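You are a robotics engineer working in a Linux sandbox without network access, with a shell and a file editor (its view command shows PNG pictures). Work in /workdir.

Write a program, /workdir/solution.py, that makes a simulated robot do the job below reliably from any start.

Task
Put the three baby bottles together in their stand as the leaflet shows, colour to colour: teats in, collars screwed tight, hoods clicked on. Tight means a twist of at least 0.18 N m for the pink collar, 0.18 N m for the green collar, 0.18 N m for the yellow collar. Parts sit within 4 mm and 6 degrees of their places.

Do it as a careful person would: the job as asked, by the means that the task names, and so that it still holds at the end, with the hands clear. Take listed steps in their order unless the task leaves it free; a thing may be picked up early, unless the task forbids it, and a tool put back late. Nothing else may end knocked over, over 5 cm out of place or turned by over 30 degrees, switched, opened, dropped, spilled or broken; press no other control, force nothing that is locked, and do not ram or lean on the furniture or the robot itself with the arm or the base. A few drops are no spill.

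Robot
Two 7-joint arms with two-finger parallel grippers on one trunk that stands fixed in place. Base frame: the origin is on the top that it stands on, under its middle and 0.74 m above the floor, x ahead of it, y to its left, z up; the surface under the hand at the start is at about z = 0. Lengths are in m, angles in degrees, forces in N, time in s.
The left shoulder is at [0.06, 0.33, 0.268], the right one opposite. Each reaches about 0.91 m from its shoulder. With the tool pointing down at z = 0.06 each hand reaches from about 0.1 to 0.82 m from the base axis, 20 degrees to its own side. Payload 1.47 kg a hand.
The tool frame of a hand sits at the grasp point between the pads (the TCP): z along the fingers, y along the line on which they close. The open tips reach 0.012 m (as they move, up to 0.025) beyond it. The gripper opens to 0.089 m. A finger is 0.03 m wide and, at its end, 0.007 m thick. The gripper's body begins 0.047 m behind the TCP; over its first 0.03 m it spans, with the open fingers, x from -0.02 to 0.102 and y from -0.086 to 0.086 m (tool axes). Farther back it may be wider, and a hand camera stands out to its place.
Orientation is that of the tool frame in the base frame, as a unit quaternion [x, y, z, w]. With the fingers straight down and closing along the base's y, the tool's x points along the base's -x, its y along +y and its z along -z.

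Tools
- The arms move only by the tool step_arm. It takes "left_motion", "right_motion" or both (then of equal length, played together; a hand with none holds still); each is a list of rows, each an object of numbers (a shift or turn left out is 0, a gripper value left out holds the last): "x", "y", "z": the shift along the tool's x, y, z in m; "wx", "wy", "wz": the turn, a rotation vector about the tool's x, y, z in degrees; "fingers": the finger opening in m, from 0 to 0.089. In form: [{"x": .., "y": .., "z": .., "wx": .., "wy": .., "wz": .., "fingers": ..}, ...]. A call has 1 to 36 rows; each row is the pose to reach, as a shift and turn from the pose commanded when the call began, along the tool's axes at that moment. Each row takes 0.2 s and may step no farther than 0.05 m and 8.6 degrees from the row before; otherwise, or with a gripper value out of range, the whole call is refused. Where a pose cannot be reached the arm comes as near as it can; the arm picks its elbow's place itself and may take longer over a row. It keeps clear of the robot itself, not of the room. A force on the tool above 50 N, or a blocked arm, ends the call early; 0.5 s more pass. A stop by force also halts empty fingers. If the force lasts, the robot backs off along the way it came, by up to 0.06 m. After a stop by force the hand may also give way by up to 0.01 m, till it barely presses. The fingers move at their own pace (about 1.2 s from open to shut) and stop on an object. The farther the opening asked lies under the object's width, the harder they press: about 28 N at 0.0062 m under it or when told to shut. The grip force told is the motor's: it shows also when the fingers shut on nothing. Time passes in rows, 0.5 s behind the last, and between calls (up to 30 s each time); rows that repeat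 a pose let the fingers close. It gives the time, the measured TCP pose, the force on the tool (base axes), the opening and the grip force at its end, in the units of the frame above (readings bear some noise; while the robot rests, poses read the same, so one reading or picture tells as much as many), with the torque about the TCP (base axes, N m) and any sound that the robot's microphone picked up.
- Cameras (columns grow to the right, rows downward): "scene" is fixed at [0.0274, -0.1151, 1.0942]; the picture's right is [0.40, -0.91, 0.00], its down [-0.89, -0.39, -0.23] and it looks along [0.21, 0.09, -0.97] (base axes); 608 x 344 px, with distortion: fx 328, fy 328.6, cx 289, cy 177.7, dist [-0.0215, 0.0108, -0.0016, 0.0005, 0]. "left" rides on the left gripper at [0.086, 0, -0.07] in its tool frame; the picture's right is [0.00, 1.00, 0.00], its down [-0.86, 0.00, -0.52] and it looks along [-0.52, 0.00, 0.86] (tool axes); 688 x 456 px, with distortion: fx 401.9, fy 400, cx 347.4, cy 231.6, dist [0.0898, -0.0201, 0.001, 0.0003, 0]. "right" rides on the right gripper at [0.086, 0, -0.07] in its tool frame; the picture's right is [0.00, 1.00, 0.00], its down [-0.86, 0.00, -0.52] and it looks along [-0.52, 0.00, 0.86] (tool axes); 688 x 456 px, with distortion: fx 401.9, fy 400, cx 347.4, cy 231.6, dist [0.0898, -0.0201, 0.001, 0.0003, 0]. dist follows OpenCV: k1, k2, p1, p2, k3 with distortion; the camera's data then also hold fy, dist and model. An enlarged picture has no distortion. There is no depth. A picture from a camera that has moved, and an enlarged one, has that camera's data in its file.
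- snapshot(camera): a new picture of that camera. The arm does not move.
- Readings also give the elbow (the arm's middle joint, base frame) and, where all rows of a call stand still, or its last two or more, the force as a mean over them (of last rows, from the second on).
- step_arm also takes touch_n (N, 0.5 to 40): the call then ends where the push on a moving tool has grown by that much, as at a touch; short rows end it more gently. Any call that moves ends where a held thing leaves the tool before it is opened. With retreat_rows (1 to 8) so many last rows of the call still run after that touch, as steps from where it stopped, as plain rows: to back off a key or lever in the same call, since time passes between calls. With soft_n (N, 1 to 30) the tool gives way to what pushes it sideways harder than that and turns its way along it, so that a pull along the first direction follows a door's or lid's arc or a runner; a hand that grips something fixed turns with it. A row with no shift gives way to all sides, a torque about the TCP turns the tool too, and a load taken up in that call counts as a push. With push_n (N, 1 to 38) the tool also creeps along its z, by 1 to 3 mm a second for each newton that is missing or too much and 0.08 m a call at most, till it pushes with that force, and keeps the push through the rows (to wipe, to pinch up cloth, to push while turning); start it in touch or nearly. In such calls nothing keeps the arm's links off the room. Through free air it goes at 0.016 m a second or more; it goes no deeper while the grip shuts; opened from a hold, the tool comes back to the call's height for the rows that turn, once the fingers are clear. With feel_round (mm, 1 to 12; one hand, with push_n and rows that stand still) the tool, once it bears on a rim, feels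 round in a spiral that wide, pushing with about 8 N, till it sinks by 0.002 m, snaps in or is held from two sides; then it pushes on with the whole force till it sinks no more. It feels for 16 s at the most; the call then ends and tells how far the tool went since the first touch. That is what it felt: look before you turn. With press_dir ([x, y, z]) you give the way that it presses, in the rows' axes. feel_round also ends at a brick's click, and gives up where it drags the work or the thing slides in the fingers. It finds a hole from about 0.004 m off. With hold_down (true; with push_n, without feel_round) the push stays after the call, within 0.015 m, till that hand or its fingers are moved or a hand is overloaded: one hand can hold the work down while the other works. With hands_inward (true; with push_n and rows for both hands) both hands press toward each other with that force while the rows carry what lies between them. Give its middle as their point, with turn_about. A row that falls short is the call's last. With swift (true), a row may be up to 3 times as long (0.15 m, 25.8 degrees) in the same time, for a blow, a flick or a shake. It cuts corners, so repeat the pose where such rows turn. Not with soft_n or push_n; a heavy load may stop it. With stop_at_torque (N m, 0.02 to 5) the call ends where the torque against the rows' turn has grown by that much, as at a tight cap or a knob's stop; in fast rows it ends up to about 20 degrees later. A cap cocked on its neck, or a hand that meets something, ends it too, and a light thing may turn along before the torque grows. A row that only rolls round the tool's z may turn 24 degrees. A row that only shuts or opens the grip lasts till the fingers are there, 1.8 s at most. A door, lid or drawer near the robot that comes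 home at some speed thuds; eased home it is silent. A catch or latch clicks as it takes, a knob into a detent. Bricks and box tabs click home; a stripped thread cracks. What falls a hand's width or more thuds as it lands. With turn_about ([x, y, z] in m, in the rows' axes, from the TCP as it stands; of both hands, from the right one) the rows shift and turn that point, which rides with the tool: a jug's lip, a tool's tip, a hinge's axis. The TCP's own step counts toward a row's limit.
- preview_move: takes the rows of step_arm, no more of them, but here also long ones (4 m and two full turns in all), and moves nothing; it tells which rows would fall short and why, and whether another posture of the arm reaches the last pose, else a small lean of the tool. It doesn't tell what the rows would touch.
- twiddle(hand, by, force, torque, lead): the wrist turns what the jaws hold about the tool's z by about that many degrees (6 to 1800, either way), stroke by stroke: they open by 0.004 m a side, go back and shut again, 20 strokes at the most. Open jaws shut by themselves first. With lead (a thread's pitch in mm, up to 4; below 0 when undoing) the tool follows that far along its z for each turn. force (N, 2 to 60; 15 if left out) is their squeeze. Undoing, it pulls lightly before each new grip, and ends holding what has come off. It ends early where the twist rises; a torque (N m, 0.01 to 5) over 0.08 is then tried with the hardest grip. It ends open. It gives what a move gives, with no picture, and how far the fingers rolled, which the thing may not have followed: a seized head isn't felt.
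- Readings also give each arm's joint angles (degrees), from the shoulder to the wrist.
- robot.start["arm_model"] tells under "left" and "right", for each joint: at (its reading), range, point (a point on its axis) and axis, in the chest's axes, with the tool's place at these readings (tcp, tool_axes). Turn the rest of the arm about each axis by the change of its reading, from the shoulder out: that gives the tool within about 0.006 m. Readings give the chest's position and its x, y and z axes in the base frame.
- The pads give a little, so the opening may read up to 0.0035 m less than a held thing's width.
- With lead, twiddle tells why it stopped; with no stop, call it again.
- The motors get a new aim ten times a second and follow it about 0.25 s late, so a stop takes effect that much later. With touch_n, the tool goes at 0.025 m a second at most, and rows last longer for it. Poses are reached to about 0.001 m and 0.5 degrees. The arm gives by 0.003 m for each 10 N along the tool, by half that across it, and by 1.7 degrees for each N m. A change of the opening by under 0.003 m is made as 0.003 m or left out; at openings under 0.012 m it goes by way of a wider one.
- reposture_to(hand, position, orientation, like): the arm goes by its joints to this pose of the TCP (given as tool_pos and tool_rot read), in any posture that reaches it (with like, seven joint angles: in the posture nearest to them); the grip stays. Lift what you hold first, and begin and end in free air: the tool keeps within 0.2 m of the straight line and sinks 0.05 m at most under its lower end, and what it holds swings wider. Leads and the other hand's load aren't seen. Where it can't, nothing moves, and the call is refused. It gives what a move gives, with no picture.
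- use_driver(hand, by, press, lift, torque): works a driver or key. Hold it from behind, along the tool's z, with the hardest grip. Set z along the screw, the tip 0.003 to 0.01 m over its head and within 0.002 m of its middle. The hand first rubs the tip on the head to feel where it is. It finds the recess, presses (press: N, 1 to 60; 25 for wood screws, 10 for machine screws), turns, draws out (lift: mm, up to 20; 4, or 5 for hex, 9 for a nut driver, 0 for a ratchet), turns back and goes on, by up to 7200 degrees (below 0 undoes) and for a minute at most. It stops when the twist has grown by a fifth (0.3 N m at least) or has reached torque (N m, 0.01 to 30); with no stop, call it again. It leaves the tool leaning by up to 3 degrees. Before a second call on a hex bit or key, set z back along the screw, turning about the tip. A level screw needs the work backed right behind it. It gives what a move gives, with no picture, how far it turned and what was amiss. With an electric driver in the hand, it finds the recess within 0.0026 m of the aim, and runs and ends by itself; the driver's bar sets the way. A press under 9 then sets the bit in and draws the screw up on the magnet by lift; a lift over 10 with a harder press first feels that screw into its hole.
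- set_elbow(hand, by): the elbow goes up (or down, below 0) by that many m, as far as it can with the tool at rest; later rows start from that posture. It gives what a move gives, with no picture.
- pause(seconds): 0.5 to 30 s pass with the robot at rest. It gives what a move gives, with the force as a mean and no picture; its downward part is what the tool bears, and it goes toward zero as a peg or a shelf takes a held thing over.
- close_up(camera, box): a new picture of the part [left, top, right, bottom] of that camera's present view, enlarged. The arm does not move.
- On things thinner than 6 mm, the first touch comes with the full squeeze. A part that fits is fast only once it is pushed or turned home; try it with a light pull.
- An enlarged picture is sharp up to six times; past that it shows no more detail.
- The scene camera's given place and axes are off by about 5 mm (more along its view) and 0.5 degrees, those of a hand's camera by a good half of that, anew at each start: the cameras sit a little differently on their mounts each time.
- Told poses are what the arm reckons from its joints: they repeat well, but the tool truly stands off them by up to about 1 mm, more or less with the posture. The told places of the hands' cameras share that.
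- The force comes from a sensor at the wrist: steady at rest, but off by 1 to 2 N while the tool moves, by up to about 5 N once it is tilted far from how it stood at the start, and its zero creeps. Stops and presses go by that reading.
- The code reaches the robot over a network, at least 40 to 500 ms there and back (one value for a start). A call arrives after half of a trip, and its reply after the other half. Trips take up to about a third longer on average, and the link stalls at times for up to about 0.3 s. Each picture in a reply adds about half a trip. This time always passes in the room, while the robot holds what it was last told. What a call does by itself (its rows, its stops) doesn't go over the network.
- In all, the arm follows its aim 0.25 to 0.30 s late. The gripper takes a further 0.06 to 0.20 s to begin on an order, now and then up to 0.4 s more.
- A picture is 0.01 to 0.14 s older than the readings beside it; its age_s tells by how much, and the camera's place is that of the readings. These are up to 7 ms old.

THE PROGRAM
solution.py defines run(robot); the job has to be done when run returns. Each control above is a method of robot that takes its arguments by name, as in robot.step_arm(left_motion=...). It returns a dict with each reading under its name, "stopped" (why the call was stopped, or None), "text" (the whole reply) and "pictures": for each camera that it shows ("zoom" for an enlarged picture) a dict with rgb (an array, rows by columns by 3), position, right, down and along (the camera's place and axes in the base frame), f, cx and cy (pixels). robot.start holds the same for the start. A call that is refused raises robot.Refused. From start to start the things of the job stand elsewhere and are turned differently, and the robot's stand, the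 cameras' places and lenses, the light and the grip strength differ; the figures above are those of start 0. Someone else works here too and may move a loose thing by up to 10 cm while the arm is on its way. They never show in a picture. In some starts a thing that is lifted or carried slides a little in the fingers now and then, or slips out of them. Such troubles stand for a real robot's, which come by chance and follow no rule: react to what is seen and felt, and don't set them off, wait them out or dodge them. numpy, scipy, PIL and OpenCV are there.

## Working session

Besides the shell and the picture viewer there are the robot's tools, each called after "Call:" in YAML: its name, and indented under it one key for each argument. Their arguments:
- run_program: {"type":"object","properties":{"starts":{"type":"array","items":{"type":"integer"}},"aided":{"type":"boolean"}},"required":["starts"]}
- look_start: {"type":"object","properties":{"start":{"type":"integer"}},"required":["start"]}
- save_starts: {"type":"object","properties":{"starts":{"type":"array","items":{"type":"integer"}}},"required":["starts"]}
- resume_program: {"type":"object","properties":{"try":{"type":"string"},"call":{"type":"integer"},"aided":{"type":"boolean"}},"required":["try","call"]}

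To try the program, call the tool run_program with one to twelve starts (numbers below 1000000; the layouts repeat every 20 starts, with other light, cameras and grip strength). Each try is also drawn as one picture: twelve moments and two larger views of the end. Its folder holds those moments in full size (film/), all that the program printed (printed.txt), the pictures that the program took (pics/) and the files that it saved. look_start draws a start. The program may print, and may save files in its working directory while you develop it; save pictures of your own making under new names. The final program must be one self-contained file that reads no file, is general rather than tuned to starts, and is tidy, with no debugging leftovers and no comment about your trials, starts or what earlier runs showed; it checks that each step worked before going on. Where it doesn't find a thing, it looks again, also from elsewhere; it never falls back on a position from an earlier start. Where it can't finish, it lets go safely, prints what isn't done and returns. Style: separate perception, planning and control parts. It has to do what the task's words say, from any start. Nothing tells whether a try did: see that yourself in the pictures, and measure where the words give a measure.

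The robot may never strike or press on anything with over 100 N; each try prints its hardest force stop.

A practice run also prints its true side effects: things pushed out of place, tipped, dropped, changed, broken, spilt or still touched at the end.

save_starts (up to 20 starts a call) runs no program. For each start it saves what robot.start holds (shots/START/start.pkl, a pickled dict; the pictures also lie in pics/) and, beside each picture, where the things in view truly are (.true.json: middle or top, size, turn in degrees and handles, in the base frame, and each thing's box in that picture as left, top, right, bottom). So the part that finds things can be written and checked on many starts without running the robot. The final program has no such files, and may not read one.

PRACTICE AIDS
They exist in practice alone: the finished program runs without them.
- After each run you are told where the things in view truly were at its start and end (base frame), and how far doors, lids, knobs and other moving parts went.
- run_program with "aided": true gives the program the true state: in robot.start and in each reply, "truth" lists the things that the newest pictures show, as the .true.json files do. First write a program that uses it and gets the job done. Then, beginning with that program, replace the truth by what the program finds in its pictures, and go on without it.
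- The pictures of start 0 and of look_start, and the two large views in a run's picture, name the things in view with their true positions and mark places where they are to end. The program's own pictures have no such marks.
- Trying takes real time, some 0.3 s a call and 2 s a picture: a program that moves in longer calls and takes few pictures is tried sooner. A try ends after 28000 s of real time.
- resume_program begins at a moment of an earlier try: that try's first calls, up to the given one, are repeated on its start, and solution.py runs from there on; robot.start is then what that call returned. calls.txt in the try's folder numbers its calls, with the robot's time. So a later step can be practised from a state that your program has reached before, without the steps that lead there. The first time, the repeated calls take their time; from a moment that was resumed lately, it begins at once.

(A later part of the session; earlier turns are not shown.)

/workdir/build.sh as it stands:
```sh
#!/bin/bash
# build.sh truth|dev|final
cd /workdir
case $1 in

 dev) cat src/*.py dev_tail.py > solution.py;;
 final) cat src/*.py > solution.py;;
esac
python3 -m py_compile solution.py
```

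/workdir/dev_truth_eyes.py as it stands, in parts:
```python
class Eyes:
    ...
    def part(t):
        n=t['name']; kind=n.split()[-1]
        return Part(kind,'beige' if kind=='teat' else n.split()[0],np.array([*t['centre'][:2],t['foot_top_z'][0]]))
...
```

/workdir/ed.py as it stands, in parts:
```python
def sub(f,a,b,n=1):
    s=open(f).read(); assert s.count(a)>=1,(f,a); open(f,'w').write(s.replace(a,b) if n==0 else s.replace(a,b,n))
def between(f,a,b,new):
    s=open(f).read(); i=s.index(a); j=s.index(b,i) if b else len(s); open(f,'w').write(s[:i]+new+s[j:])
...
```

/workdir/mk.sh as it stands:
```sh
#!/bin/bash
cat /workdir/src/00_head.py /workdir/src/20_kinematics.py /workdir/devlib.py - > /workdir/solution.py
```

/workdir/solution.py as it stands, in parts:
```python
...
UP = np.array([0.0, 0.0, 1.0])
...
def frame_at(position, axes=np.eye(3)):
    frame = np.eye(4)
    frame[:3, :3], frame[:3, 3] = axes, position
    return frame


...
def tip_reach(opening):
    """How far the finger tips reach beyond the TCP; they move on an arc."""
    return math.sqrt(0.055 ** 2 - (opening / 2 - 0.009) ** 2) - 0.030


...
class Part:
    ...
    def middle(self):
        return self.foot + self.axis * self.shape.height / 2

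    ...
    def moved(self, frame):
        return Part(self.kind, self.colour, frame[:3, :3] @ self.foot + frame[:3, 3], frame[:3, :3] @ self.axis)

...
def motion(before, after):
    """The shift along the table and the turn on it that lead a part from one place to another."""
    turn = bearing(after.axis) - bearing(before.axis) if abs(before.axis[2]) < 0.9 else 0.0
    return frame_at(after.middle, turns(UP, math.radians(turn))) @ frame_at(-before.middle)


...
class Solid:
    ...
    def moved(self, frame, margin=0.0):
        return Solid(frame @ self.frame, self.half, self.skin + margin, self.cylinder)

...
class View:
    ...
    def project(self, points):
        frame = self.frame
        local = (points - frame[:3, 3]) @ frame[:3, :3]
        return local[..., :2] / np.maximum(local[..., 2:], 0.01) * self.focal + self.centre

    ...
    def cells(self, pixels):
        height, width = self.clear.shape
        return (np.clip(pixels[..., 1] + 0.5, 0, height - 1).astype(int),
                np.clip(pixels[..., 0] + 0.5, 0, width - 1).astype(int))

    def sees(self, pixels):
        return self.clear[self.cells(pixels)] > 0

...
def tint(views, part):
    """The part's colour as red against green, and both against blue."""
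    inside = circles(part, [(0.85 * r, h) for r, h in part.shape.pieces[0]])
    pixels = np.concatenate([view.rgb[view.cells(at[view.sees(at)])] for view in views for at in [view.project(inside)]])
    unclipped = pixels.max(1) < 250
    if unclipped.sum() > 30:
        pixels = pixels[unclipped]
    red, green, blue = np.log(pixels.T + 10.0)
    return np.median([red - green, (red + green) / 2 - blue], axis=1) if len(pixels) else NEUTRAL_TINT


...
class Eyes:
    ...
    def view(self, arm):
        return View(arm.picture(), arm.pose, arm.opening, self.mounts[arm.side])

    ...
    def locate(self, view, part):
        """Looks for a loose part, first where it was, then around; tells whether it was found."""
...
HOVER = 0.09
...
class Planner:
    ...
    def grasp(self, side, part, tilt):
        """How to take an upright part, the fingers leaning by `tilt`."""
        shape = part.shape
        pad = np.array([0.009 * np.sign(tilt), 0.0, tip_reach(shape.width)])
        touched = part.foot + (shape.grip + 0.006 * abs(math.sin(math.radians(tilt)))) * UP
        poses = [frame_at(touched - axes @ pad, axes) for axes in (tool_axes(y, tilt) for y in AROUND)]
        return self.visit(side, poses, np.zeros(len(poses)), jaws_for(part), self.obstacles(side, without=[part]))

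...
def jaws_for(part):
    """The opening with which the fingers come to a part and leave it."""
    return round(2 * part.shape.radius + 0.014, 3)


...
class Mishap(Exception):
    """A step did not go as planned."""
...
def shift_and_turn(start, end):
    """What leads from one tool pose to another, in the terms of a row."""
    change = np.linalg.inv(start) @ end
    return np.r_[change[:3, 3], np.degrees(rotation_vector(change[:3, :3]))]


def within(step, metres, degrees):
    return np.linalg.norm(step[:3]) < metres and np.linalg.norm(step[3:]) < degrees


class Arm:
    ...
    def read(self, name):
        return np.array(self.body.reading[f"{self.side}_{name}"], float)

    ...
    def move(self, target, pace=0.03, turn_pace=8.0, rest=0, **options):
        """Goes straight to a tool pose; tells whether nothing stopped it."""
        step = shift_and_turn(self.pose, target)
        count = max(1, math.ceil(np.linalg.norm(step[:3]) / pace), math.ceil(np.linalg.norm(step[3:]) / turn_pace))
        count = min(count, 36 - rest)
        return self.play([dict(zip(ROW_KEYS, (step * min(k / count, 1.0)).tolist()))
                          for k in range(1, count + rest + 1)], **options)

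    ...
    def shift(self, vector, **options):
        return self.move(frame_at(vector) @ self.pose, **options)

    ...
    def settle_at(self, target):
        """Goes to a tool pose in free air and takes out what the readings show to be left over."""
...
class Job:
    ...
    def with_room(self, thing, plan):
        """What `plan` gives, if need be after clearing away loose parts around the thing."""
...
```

```bash
cd /workdir; cat src/60_control.py
```

```text
# ----------------------------------------------------------------------------
# Control
# ----------------------------------------------------------------------------

ROW_KEYS = ("x", "y", "z", "wx", "wy", "wz")
TWIST_AIMED = 1.8 * TWIST_NEEDED
GIVE = 0.0002    # m by which an arm yields sideways for each newton


class Mishap(Exception):
    """A step did not go as planned."""


class Blocked(Mishap):
    """An arm did not get where it should; nothing on the table has changed."""


class Body:
    """The robot and its latest readings."""

    def __init__(self, robot):
        self.robot = robot
        self.reading = robot.start
        self.heard = []

    def call(self, control, **arguments):
        try:
            self.reading = getattr(self.robot, control)(**arguments)
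        except self.robot.Refused as refusal:
            raise Blocked(f"{control} was refused ({refusal})") from refusal
        if self.reading.get("heard"):
            self.heard.append(str(self.reading["heard"]))
        return self.reading


def shift_and_turn(start, end):
    """What leads from one tool pose to another, in the terms of a row."""
    change = np.linalg.inv(start) @ end
    return np.r_[change[:3, 3], np.degrees(rotation_vector(change[:3, :3]))]


def within(step, metres, degrees):
    return np.linalg.norm(step[:3]) < metres and np.linalg.norm(step[3:]) < degrees


class Arm:
    """One arm with its gripper, camera and wrist sensor."""

    def __init__(self, body, side):
        self.body, self.side = body, side
        self.held = None    # the part between the fingers, in the tool frame

    def read(self, name):
        return np.array(self.body.reading[f"{self.side}_{name}"], float)

    @property
    def pose(self):
        return frame_at(self.read("tool_pos"), Rotation.from_quat(self.read("tool_rot")).as_matrix())

    @property
    def joints(self):
        return self.read("joint angles")

    @property
    def opening(self):
        return float(self.read("opening"))

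    @property
    def force(self):
        return self.read("mean force" if f"{self.side}_mean force" in self.body.reading else "contact_force")

    def rest(self):
        self.body.call("pause", seconds=0.5)

    def picture(self):
        return self.body.robot.snapshot(camera=self.side)["pictures"][self.side]

    def play(self, rows, **options):
        """Runs the rows; tells whether they ran to their end."""
        return not self.body.call("step_arm", **{f"{self.side}_motion": rows}, **options)["stopped"]

    def move(self, target, pace=0.03, turn_pace=8.0, rest=0, **options):
        """Goes straight to a tool pose; tells whether nothing stopped it."""
        step = shift_and_turn(self.pose, target)
        count = max(1, math.ceil(np.linalg.norm(step[:3]) / pace), math.ceil(np.linalg.norm(step[3:]) / turn_pace))
        count = min(count, 36 - rest)
        return self.play([dict(zip(ROW_KEYS, (step * min(k / count, 1.0)).tolist()))
                          for k in range(1, count + rest + 1)], **options)

    def is_at(self, target, metres=0.005, degrees=3.0):
        return within(shift_and_turn(self.pose, target), metres, degrees)

    def sweep(self, poses):
        """Goes through tool poses that lie close together, slower with a load; tells whether it got to the last."""
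        pace = (0.025, 6.0) if self.held else (0.047, 8.0)
        rows, last = [], self.pose
        for pose, following in zip(poses, [*poses[1:], None]):
            if following is not None and within(shift_and_turn(last, following), *pace):
                continue
            row, last = shift_and_turn(self.pose, pose), pose
            rows.append(dict(zip(ROW_KEYS, row.tolist())))
            if following is None or len(rows) == 36 or np.linalg.norm(row[3:]) > 150.0:
                if not self.play(rows) or not self.is_at(pose):
                    return False
                rows, last = [], self.pose
        return True

    def shift(self, vector, **options):
        return self.move(frame_at(vector) @ self.pose, **options)

    def wipe(self, vector):
        """Shifts along the table while pressing down lightly."""
        self.shift(vector, pace=0.004, push_n=3.0, press_dir=(self.pose[:3, :3].T @ -UP).tolist())

    def roll(self, degrees, sink=0.0, **options):
        """Turns about the tool's own axis; positive is the way that tightens."""
        return self.move(self.pose @ frame_at(sink * UP, turns(UP, math.radians(degrees))), **options)

    def settle_at(self, target):
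        """Goes to a tool pose in free air and takes out what the readings show to be left over."""
        for gain in (1.0, 0.5, 0.33):
            if gain < 1.0 and self.is_at(target, 0.0025, 1.5):
                ran = self.shift(gain * (target - self.pose)[:3, 3], rest=1)
            else:
                ran = self.move(target, rest=1)
            self.check_grip()
            if not ran or self.is_at(target, 0.0006, 1.0):
                break
        if not self.is_at(target, 0.003, 2.0):
            raise Blocked(f"the {self.side} hand does not get to its place")

    def fingers(self, opening):
        self.play([{"fingers": float(opening)}])

    def reposture(self, joints):
        """Takes another posture for the same tool pose."""
        self.body.call("reposture_to", hand=self.side, position=self.read("tool_pos").tolist(),
                       orientation=self.read("tool_rot").tolist(), like=joints.tolist())

    def grips(self, part):
        return abs(self.opening - part.shape.width) < 0.006 and self.read("finger_force") > 3.0

    def check_grip(self):
        dropped = "left the tool" in (self.body.reading.get("stopped") or "")
        if self.held and (dropped or not self.grips(self.held)):
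            part, self.held = self.held, None
            raise Mishap(f"the {part} slipped out of the fingers")

    def lower_to(self, height, press=3.0):
        """Lowers the tool till it bears on something or is at that height; tells the force and torque on it."""
        self.rest()
        free = np.array([self.force, self.read("ft_torque")])
        for _ in range(5):
            arrived = self.shift((height - self.pose[2, 3]) * UP, pace=0.003, touch_n=press)
            self.check_grip()
            if arrived:
                break
            self.shift(-0.0008 * UP, rest=3)
            if (self.force - free[0])[2] > 1.0:
                break
        return np.array([self.force, self.read("ft_torque")]) - free

    def insert(self, height):
        """Feels the held part into its place, where the tool is at that height; tells whether it got there."""
        shape = self.held.shape
        for attempt in range(5):
            force, torque = self.lower_to(height - 0.005)
            if self.pose[2, 3] < height + min((shape.entry - shape.seat) / 2, 0.008):
                return True
            # The part bears on the side where it sticks out over a hole, or where it falls short of a neck.
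            foot = self.pose[:3, :3] @ self.held.foot
            lever = at_height(np.cross(UP, torque - np.cross(foot, force)), 0.0) / max(force[2], 1.0)
            if np.linalg.norm(force[:2]) > max(0.8, 0.5 * force[2]):
                way = at_height(force, 0.0)
            elif np.linalg.norm(lever) > 0.009:
                way = lever if self.held.kind in ("collar", "hood") else -lever
            else:
                way = heading(100.0 * attempt)
            self.shift(0.004 * UP)
            self.shift(0.0012 * unit(way))
        return False

    def press_home(self, limit):
        """Pushes straight down, harder and harder, till a click is heard; tells whether it was."""
        spot, self.body.heard = self.pose[:3, 3], []
        for _ in range(24):
            if self.body.heard or self.force[2] > limit or self.pose[2, 3] < spot[2] - 0.008:
                break
            aside = at_height(spot - self.pose[:3, 3] + GIVE * self.force, 0.0)
            self.shift(aside - 0.0015 * UP, rest=2)
        clicked = any("snap" in sound or "click" in sound for sound in self.body.heard)
        self.shift(GIVE * self.force)
        return clicked


class Screwing:
    """One hand turns a collar stroke by stroke while the other holds its bottle."""

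    def __init__(self, turner, stroke, collar):
        self.turner, self.stroke, self.collar = turner, stroke, collar
        self.start = turner.pose
        self.zero = self.turner.read("ft_torque")[2]
        self.turned = 0.0

    @property
    def used(self):
        return wrap(yaw_of(self.start[:3, :3]) - yaw_of(self.turner.pose[:3, :3]))

    @property
    def twist(self):
        return self.turner.read("ft_torque")[2] - self.zero

    def let_go(self):
        self.turner.fingers(self.collar.shape.width + 0.010)
        self.turner.roll(-self.used, sink=-0.001 - THREAD_PITCH * self.used / 360.0)

    def regrip(self):
        if self.turner.opening < self.collar.shape.width + 0.005:
            self.let_go()
            if not self.turner.is_at(self.start, 0.0015):
                self.turner.settle_at(self.start)
        self.turner.fingers(0.0)
        if not self.turner.grips(self.collar):
            raise Mishap(f"the {self.collar} is not between the fingers")

    def turn(self, degrees, **options):
        before = self.used
        finished = self.turner.roll(degrees, sink=THREAD_PITCH * degrees / 360.0, **options)
        self.turned += self.used - before
        return finished

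    def run_down(self):
        """Turns till the collar begins to resist."""
        while self.turned < 1200.0:
            self.regrip()
            self.turner.shift(-0.001 * UP)
            while self.used < self.stroke - 5.0:
                if not self.turn(self.stroke - self.used, turn_pace=6.0, stop_at_torque=0.15):
                    return
        raise Mishap(f"the {self.collar} turns without getting tight")

    def tighten(self):
        """Goes on in small steps till the twist stays well over what is needed; tells the twist."""
        for _ in range(8):
            self.run_down()
            for _ in range(14):
                if self.used > self.stroke - 2.0:
                    self.regrip()
                self.turn(1.0)
                twists = [self.twist]
                while len(twists) < 4 and np.mean(twists) > TWIST_AIMED:
                    self.turner.rest()
                    twists.append(self.twist)
                if np.mean(twists) > TWIST_AIMED:
                    return float(np.mean(twists))
        raise Mishap(f"the {self.collar} does not get tight")
```

```bash
cd /workdir; cat src/70_task.py; cat ed.py
```

```text
# ----------------------------------------------------------------------------
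# The job
# ----------------------------------------------------------------------------

# Where the hands look from: degrees outward, distance from the arm's base, height, tilt.
LOOKOUTS = (((-50, 0.30, 0.38, 0), (-42, 0.47, 0.40, -25), (0, 0.40, 0.40, -25), (35, 0.28, 0.38, 0)),
            ((-65, 0.36, 0.42, -10), (-25, 0.30, 0.42, -15), (-20, 0.52, 0.40, -25), (20, 0.46, 0.40, -20)))
OPEN = 0.089
TRIES = 10


class Job:
    def __init__(self, robot):
        self.body = Body(robot)
        self.world = World()
        self.planner = Planner(robot.start, self.world)
        self.arms = {side: Arm(self.body, side) for side in SIDES}
        self.eyes = Eyes(self.world, [np.zeros(3)] + [arm.shoulder for arm in self.planner.arms.values()])
        self.explored = False
        self.visit = None    # the latest visit that an arm set out on
        self.tries = collections.Counter()

    # Getting about

    def travel(self, arm, goal, slack=50.0):
        """Moves the hand along a clear route; the joints end within `slack` degrees of the goal if they can."""
        other = self.arms[opposite(arm.side)]
        solids = self.planner.obstacles(arm.side, other.joints, other.opening)
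        for _ in range(3):
            route = self.planner.route(arm.side, arm.joints, goal, arm.opening, arm.held, solids)
            if route is None:
                raise Blocked(f"the {arm.side} arm finds no clear way")
            legs = zip([arm.joints, *route], route)
            path = np.concatenate([np.linspace(a, b, 2 + int(np.abs(b - a).max() * 4)) for a, b in legs])
            arrived = arm.sweep(self.planner.arms[arm.side].links(path)[:, 7])
            arm.check_grip()
            if arrived:
                if np.abs(arm.joints - goal).max() > slack:
                    self.swivel(arm, goal)
                return
            self.swivel(arm, path[np.abs(path - arm.joints).max(1).argmin()])
        raise Blocked(f"the {arm.side} arm does not get through")

    def swivel(self, arm, goal):
        """Brings the elbow to where the plan has it."""
        with contextlib.suppress(Blocked):
            for joints in self.planner.swivel(arm.side, arm.joints, goal):
                arm.reposture(joints)
        arm.check_grip()

    def go_above(self, visit):
        arm, self.visit = self.arms[visit.side], visit
        self.travel(arm, visit.above, slack=25.0)
        if np.abs(arm.joints - visit.above)[3:].max() > 90.0:
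            raise Blocked(f"the {arm.side} wrist has come out flipped over")

    def park(self, side):
        arm, home = self.arms[side], self.planner.homes[side]
        if not arm.is_at(self.planner.arms[side].links(home)[0, 7], 0.02, 10.0):
            self.travel(arm, home)

    # Looking around

    def look_from(self, side, postures):
        views = []
        self.park(opposite(side))
        for joints in postures:
            with contextlib.suppress(Blocked):
                self.travel(self.arms[side], joints)
            views.append(self.eyes.view(self.arms[side]))
        return views

    def survey(self, dropped=True, thorough=False):
        """Looks over the table, and from further places if something is missing; tells what it saw."""
        world, views = self.world, []
        for lookouts in LOOKOUTS:
            for side in SIDES:
                views += self.look_from(side, [self.planner.upright_posture(side, *place) for place in lookouts])
            if thorough and lookouts is not LOOKOUTS[-1]:
                continue
            if world.leaflet is None:
                world.leaflet = find_leaflet(views)
            if not self.eyes.sees_stand(views):
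                self.eyes.find_stand(views)
            self.eyes.review(views)
            self.eyes.find_parts(views, dropped)
            if world.cups and not any(world.unseen(kind) for kind in ORDER):
                return views
            dropped = True
        if not world.cups:
            raise Mishap("the stand is not to be seen")
        return views

    def explore(self):
        for side in sorted(SIDES, key=lambda side: -abs(self.arms[side].pose[1, 3])):
            self.arms[side].shift(max(0.0, 0.38 - self.arms[side].pose[2, 3]) * UP)
            self.park(side)
        views = self.survey(dropped=False)
        for side in reversed(SIDES):
            views += self.look_from(side, self.planner.turns_over_stand(side, 0.21))
        self.eyes.calibrate(views)
        self.explored = True

    def inspect(self):
        """Makes sure from above that the finished bottles stand in their places."""
        side = "left" if self.world.stand()[1, 3] > 0.0 else "right"
        self.eyes.review_stacks(self.look_from(side, self.planner.turns_over_stand(side, 0.36)))
        if self.world.steps_left():
            raise Mishap("a bottle does not look finished")

    # Taking and setting down

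    def come_down_to(self, arm, part, grasp):
        """Brings the open fingers around the part, looking on the way; tells whether it stayed where it was."""
        planned = copy.deepcopy(part)
        fingertips = grasp.pose[2, 3] - tip_reach(jaws_for(part))
        for height in (max(2 * part.middle[2] - fingertips, 0.0) + 0.012, 0.0, None):
            if not self.eyes.locate(self.eyes.view(arm), part):
                self.world.loose.remove(part)
                raise Mishap(f"the {part} is not where it was")
            pose = motion(planned, part) @ grasp.pose
            if not within(shift_and_turn(grasp.pose, pose), 0.008, 8.0):
                arm.shift((pose[2, 3] + HOVER - arm.pose[2, 3]) * UP)
                return False
            if height:
                arm.settle_at(frame_at(height * UP) @ pose)
            elif height is not None and not arm.move(pose, pace=0.005, touch_n=5.0):
                raise Mishap(f"the fingers met something on the way to the {part}")
        return True

    def with_room(self, thing, plan):
        """What `plan` gives, if need be after clearing away loose parts around the thing."""
        for _ in range(TRIES):
            found = plan()
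            if found:
                return found
            part = self.planner.in_the_way(thing, plan)
            if part is None:
                break
            self.put_down(self.pick(part, functools.partial(self.planner.clearing, part)).then)
        if thing in self.world.loose:
            self.rake(thing)
        raise Mishap(f"the hands had no room at the {thing}")

    def rake(self, part):
        """Draws a part that cannot be gripped where it lies into the open, under the tips of the shut fingers."""
        visit, drag = self.planner.raking(part)
        if visit:
            arm = self.arms[visit.side]
            self.park(opposite(arm.side))
            arm.fingers(0.0)
            self.go_above(visit)
            arm.settle_at(frame_at(0.015 * UP) @ visit.pose)
            arm.lower_to(max(visit.pose[2, 3] - 0.012, visit.pose[2, 3] - part.middle[2]))
            arm.wipe(drag)
            arm.shift(HOVER * UP)
            self.world.loose.remove(part)

    def pick(self, part, plan):
        """Takes the part with the grasp that `plan` gives for where it lies, and tells that grasp."""
        for _ in range(TRIES):
            grasp = self.with_room(part, plan)
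            arm = self.arms[grasp.side]
            self.park(opposite(arm.side))
            arm.fingers(jaws_for(part))
            self.go_above(grasp)
            if self.come_down_to(arm, part, grasp):
                break
        else:
            raise Mishap(f"the {part} does not stay in its place")
        arm.fingers(part.shape.squeeze)
        if not arm.grips(part):
            raise Mishap(f"the fingers did not close on the {part}")
        arm.held = part.moved(np.linalg.inv(arm.pose))
        arm.held.foot[1], arm.held.axis = 0.0, unit(arm.held.axis * (1, 0, 1))
        self.world.loose.remove(part)
        self.eyes.note_grip(self.eyes.view(arm), arm.held)
        arm.shift(HOVER * UP, pace=0.02)
        arm.check_grip()
        return grasp

    def let_go(self, arm):
        part, arm.held = arm.held.moved(arm.pose), None
        arm.fingers(jaws_for(part))
        arm.shift(HOVER * UP)
        return part

    def put_down(self, visit):
        """Sets the held part down on the table."""
        if visit is None:
            raise Blocked("there is no place to put a part down")
        arm = self.arms[visit.side]
        self.go_above(visit)
        arm.settle_at(frame_at(0.012 * UP) @ visit.pose)
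        arm.lower_to(visit.pose[2, 3] - 0.002)
        part = self.let_go(arm)
        if part.tilt < 5.0:
            part.foot[2], part.axis = 0.0, UP.copy()
            self.world.loose.append(part)

    def stand_up(self, part):
        """Turns a fallen part toward upright and looks how it has come to rest."""
        self.put_down(self.pick(part, functools.partial(self.planner.righting, part)).then)
        self.clear_hands()
        self.survey()

    # The steps of the leaflet

    def look_at_stack(self, view, colour):
        if self.eyes.locate_top(view, colour) is None:
            raise Mishap(f"the {colour} place does not look as it should")

    def fit(self, kind, colour):
        world, stack, shape = self.world, self.world.stacks[colour], SHAPES[kind]
        parts = [part for part in world.loose if part.kind == kind and part.colour in (colour, "beige")]
        if not parts:
            raise Mishap(f"no {kind} for the {colour} place is to be seen")
        seat = world.seat(kind, colour)
        part = min(parts, key=lambda part: (not part.upright, flat_distance(part.foot, seat)))
        if not part.upright:
            self.stand_up(part)
            return
        arm = self.arms[self.pick(part, functools.partial(self.planner.transfer, part, seat, stack)).side]
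        visit = self.planner.placing(arm.side, arm.held, seat, stack)
        if visit is None:
            raise Mishap(f"the {arm.held} cannot be brought to its place")
        self.go_above(visit)
        for _ in range(3):
            view = self.eyes.view(arm)
            self.eyes.locate_held(view, arm.held)
            self.look_at_stack(view, colour)
            target = upright_pose(arm.held, world.seat(kind, colour), yaw_of(visit.pose[:3, :3]))
            arm.settle_at(frame_at((shape.entry - shape.seat + 0.006) * UP) @ target)
            if arm.insert(target[2, 3]):
                break
            arm.shift((target[2, 3] + HOVER - arm.pose[2, 3]) * UP)
            arm.check_grip()
        else:
            raise Mishap(f"the {arm.held} does not go into its place")
        clicked = kind == "hood" and arm.press_home(22.0)
        part = self.let_go(arm)
        part.foot, part.axis, part.fast = world.seat(kind, colour), UP.copy(), clicked
        stack.append(part)
        off = self.eyes.locate_top(self.eyes.view(arm), colour)
        if not clicked and (off is None or off > 0.003):
            stack.pop()
            raise Mishap(f"the {part} does not sit in its place")

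    def fasten(self, kind, colour):
        if kind == "collar":
            self.screw(colour)
        else:
            self.click(colour)
        self.world.stacks[colour][-1].fast = True

    def click(self, colour):
        """Presses the hood on with the tips of the shut fingers."""
        hood = self.world.stacks[colour][-1]
        visit = self.planner.pressing(colour)
        if visit is None:
            raise Mishap(f"no hand gets onto the {hood}")
        arm = self.arms[visit.side]
        self.park(opposite(arm.side))
        self.go_above(visit)
        self.look_at_stack(self.eyes.view(arm), colour)
        arm.fingers(0.0)
        target = frame_at(at_height(hood.foot, visit.pose[2, 3]), visit.pose[:3, :3])
        arm.settle_at(frame_at(0.012 * UP) @ target)
        arm.lower_to(target[2, 3] - 0.004)
        clicked = arm.press_home(33.0)
        arm.shift(HOVER * UP)
        if not clicked:
            raise Mishap(f"the {hood} does not click on")

    def screw(self, colour):
        stack = self.world.stacks[colour]
        bottle, collar = stack[0], stack[-1]
        hold, turn, stroke = self.with_room(collar, functools.partial(self.planner.screwing, colour))
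        holder, turner = self.arms[hold.side], self.arms[turn.side]
        self.park(turner.side)
        holder.fingers(HOLDER_OPENING)
        self.go_above(hold)
        holder.settle_at(frame_at(0.09 * UP) @ hold.pose)
        if not holder.move(hold.pose, pace=0.005, touch_n=6.0):
            raise Mishap(f"the holding hand met something beside the {bottle}")
        holder.settle_at(hold.pose)
        holder.fingers(0.0)
        if not holder.grips(bottle):
            raise Mishap(f"the fingers did not close on the {bottle}")
        turner.fingers(collar.shape.width + 0.010)
        self.go_above(turn)
        self.look_at_stack(self.eyes.view(turner), colour)
        pose = frame_at(at_height(collar.foot, turn.pose[2, 3]), turn.pose[:3, :3])
        turner.settle_at(frame_at(0.03 * UP) @ pose)
        if not turner.move(pose, pace=0.005, touch_n=6.0):
            raise Mishap(f"the turning hand met something beside the {collar}")
        turner.settle_at(pose)
        screwing = Screwing(turner, stroke, collar)
        twist = screwing.tighten()
        print(f"The {collar} is tight: {twist:.2f} N m after {screwing.turned:.0f} degrees.")
        collar.foot[2], collar.fast = SCREWED_DOWN, True
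        screwing.let_go()
        turner.shift(HOVER * UP)
        self.park(turner.side)
        holder.fingers(HOLDER_OPENING)
        holder.shift(0.11 * UP)

    # Going through the job

    def clear_hands(self):
        """Frees the hands, the higher one first, and parks them; a held part is stood on the table."""
        for arm in sorted(self.arms.values(), key=lambda arm: -arm.pose[2, 3]):
            if not arm.held and arm.read("finger_force") > 3.0:
                arm.fingers(min(arm.opening + 0.015, OPEN))
            arm.shift(np.clip(0.26 - arm.pose[2, 3], 0.0, 0.13) * UP)
            with contextlib.suppress(Mishap):
                arm.check_grip()
            if arm.held:
                self.put_down(self.planner.unloading(arm.side, arm.held, arm.pose))
            arm.fingers(OPEN)
            self.park(arm.side)

    def next_step(self):
        """The first step left on a bottle that has not been given up, or None."""
        steps = self.world.steps_left()
        given_up = {step.colour for step in steps if self.tries[step] >= TRIES}
        return next((step for step in steps if step.colour not in given_up), None)

    def run(self):
        troubled, doubts = False, 0
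        while step := self.next_step():
            self.tries[step] += 1
            self.visit = None
            try:
                if troubled:
                    self.clear_hands()
                if not self.explored:
                    self.explore()
                elif doubts:
                    self.survey(thorough=doubts > 1)
                if step == self.next_step():
                    getattr(self, step.verb)(step.kind, step.colour)
                if not self.world.steps_left():
                    self.inspect()
                troubled, doubts = False, 0
            except Mishap as mishap:
                print(f"Trouble: {mishap}.")
                troubled = True
                if not isinstance(mishap, Blocked):
                    doubts += 1
                elif self.visit:
                    self.planner.shunned.append(self.visit)


def run(robot):
    job = Job(robot)
    try:
        job.run()
    finally:
        left = [f"{step.verb} the {step.colour} {step.kind}" for step in job.world.steps_left()]
        if left:
            with contextlib.suppress(Mishap):
                job.clear_hands()
        print(f"Still to do: {', '.join(left)}." if left else "All three bottles are put together.")
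def sub(f,a,b,n=1):
    s=open(f).read(); assert s.count(a)>=1,(f,a); open(f,'w').write(s.replace(a,b) if n==0 else s.replace(a,b,n))
def between(f,a,b,new):
    s=open(f).read(); i=s.index(a); j=s.index(b,i) if b else len(s); open(f,'w').write(s[:i]+new+s[j:])
W='src/30_world.py'; P='src/50_planning.py'; E='src/45_eyes.py'; T='src/70_task.py'; C='src/60_control.py'; S='src/42_search.py'; V='src/40_pictures.py'
```

```bash
cd /workdir; cp -r src tmp/src_v5; python3 - <<'EOF'
from ed import *
sub(S,"""    pixels = np.concatenate([view.rgb[view.cells(at[view.sees(at)])] for view in views for at in [view.project(inside)]])
""","""    spots = [view.project(inside) for view in views]
    pixels = np.concatenate([view.rgb[view.cells(at[view.sees(at)])] for view, at in zip(views, spots)])
""")
between(T,"    def come_down_to(self","    def with_room(",'''    def aim(self, arm, part, planned, grasp):
        """The grasp's pose for the part as it shows now; None, with the hand drawn back, if it has been moved."""
        if not self.eyes.locate(self.eyes.view(arm), part):
            self.world.loose.remove(part)
            raise Mishap(f"the {part} is not where it was")
        pose = motion(planned, part) @ grasp.pose
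        if within(shift_and_turn(grasp.pose, pose), 0.008, 8.0):
            return pose
        arm.shift((pose[2, 3] + HOVER - arm.pose[2, 3]) * UP)
        return None

    def come_down_to(self, arm, part, grasp):
        """Brings the open fingers around the part, looking on the way; tells whether it stayed where it was."""
        aim = functools.partial(self.aim, arm, part, copy.deepcopy(part), grasp)
        fingertips = grasp.pose[2, 3] - tip_reach(jaws_for(part))
        over_its_top = max(2 * part.middle[2] - fingertips, 0.0) + 0.012
        if (pose := aim()) is None:
            return False
        arm.settle_at(frame_at(over_its_top * UP) @ pose)
        if (pose := aim()) is None:
            return False
        if not arm.move(pose, pace=0.005, touch_n=5.0):
            raise Mishap(f"the fingers met something on the way to the {part}")
        return aim() is not None

''')
import glob
# two blank lines between the files
fs=sorted(glob.glob('src/*.py'))
for i,f in enumerate(fs):
    s=open(f).read().strip('\n')+'\n'
    if i: s='\n\n'+s
    open(f,'w').write(s)
EOF
./build.sh final; awk 'length>120{print FILENAME": "FNR}' solution.py; python3 - <<'EOF'
import re
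s=open('/workdir/solution.py').read()
print('triple', [s[:m.start()].count('\n') for m in re.finditer('\n\n\n\n',s)])
for m in re.finditer(r'# -{70,}\n# .*\n# -{70,}\n',s):
    print(repr(s[m.start()-4:m.start()]), repr(s[m.end():m.end()+12]))
EOF
python3 -m pyflakes solution.py 2>&1 | head; wc -l solution.py
```

```text
triple []
'n\n\n\n' '\nUP = np.arr'
'e\n\n\n' '\nSIDES = ("l'
')\n\n\n' '\n\n@dataclass'
']\n\n\n' '\nDIRECTIONS '
']\n\n\n' '\nTILE = 16\nN'
')\n\n\n' '\nCELL = 0.00'
')\n\n\n' '\nHOVER = 0.0'
')\n\n\n' '\nROW_KEYS = '
')\n\n\n' '\n# Where the'
python3.13: No module named pyflakes
2021 solution.py
```

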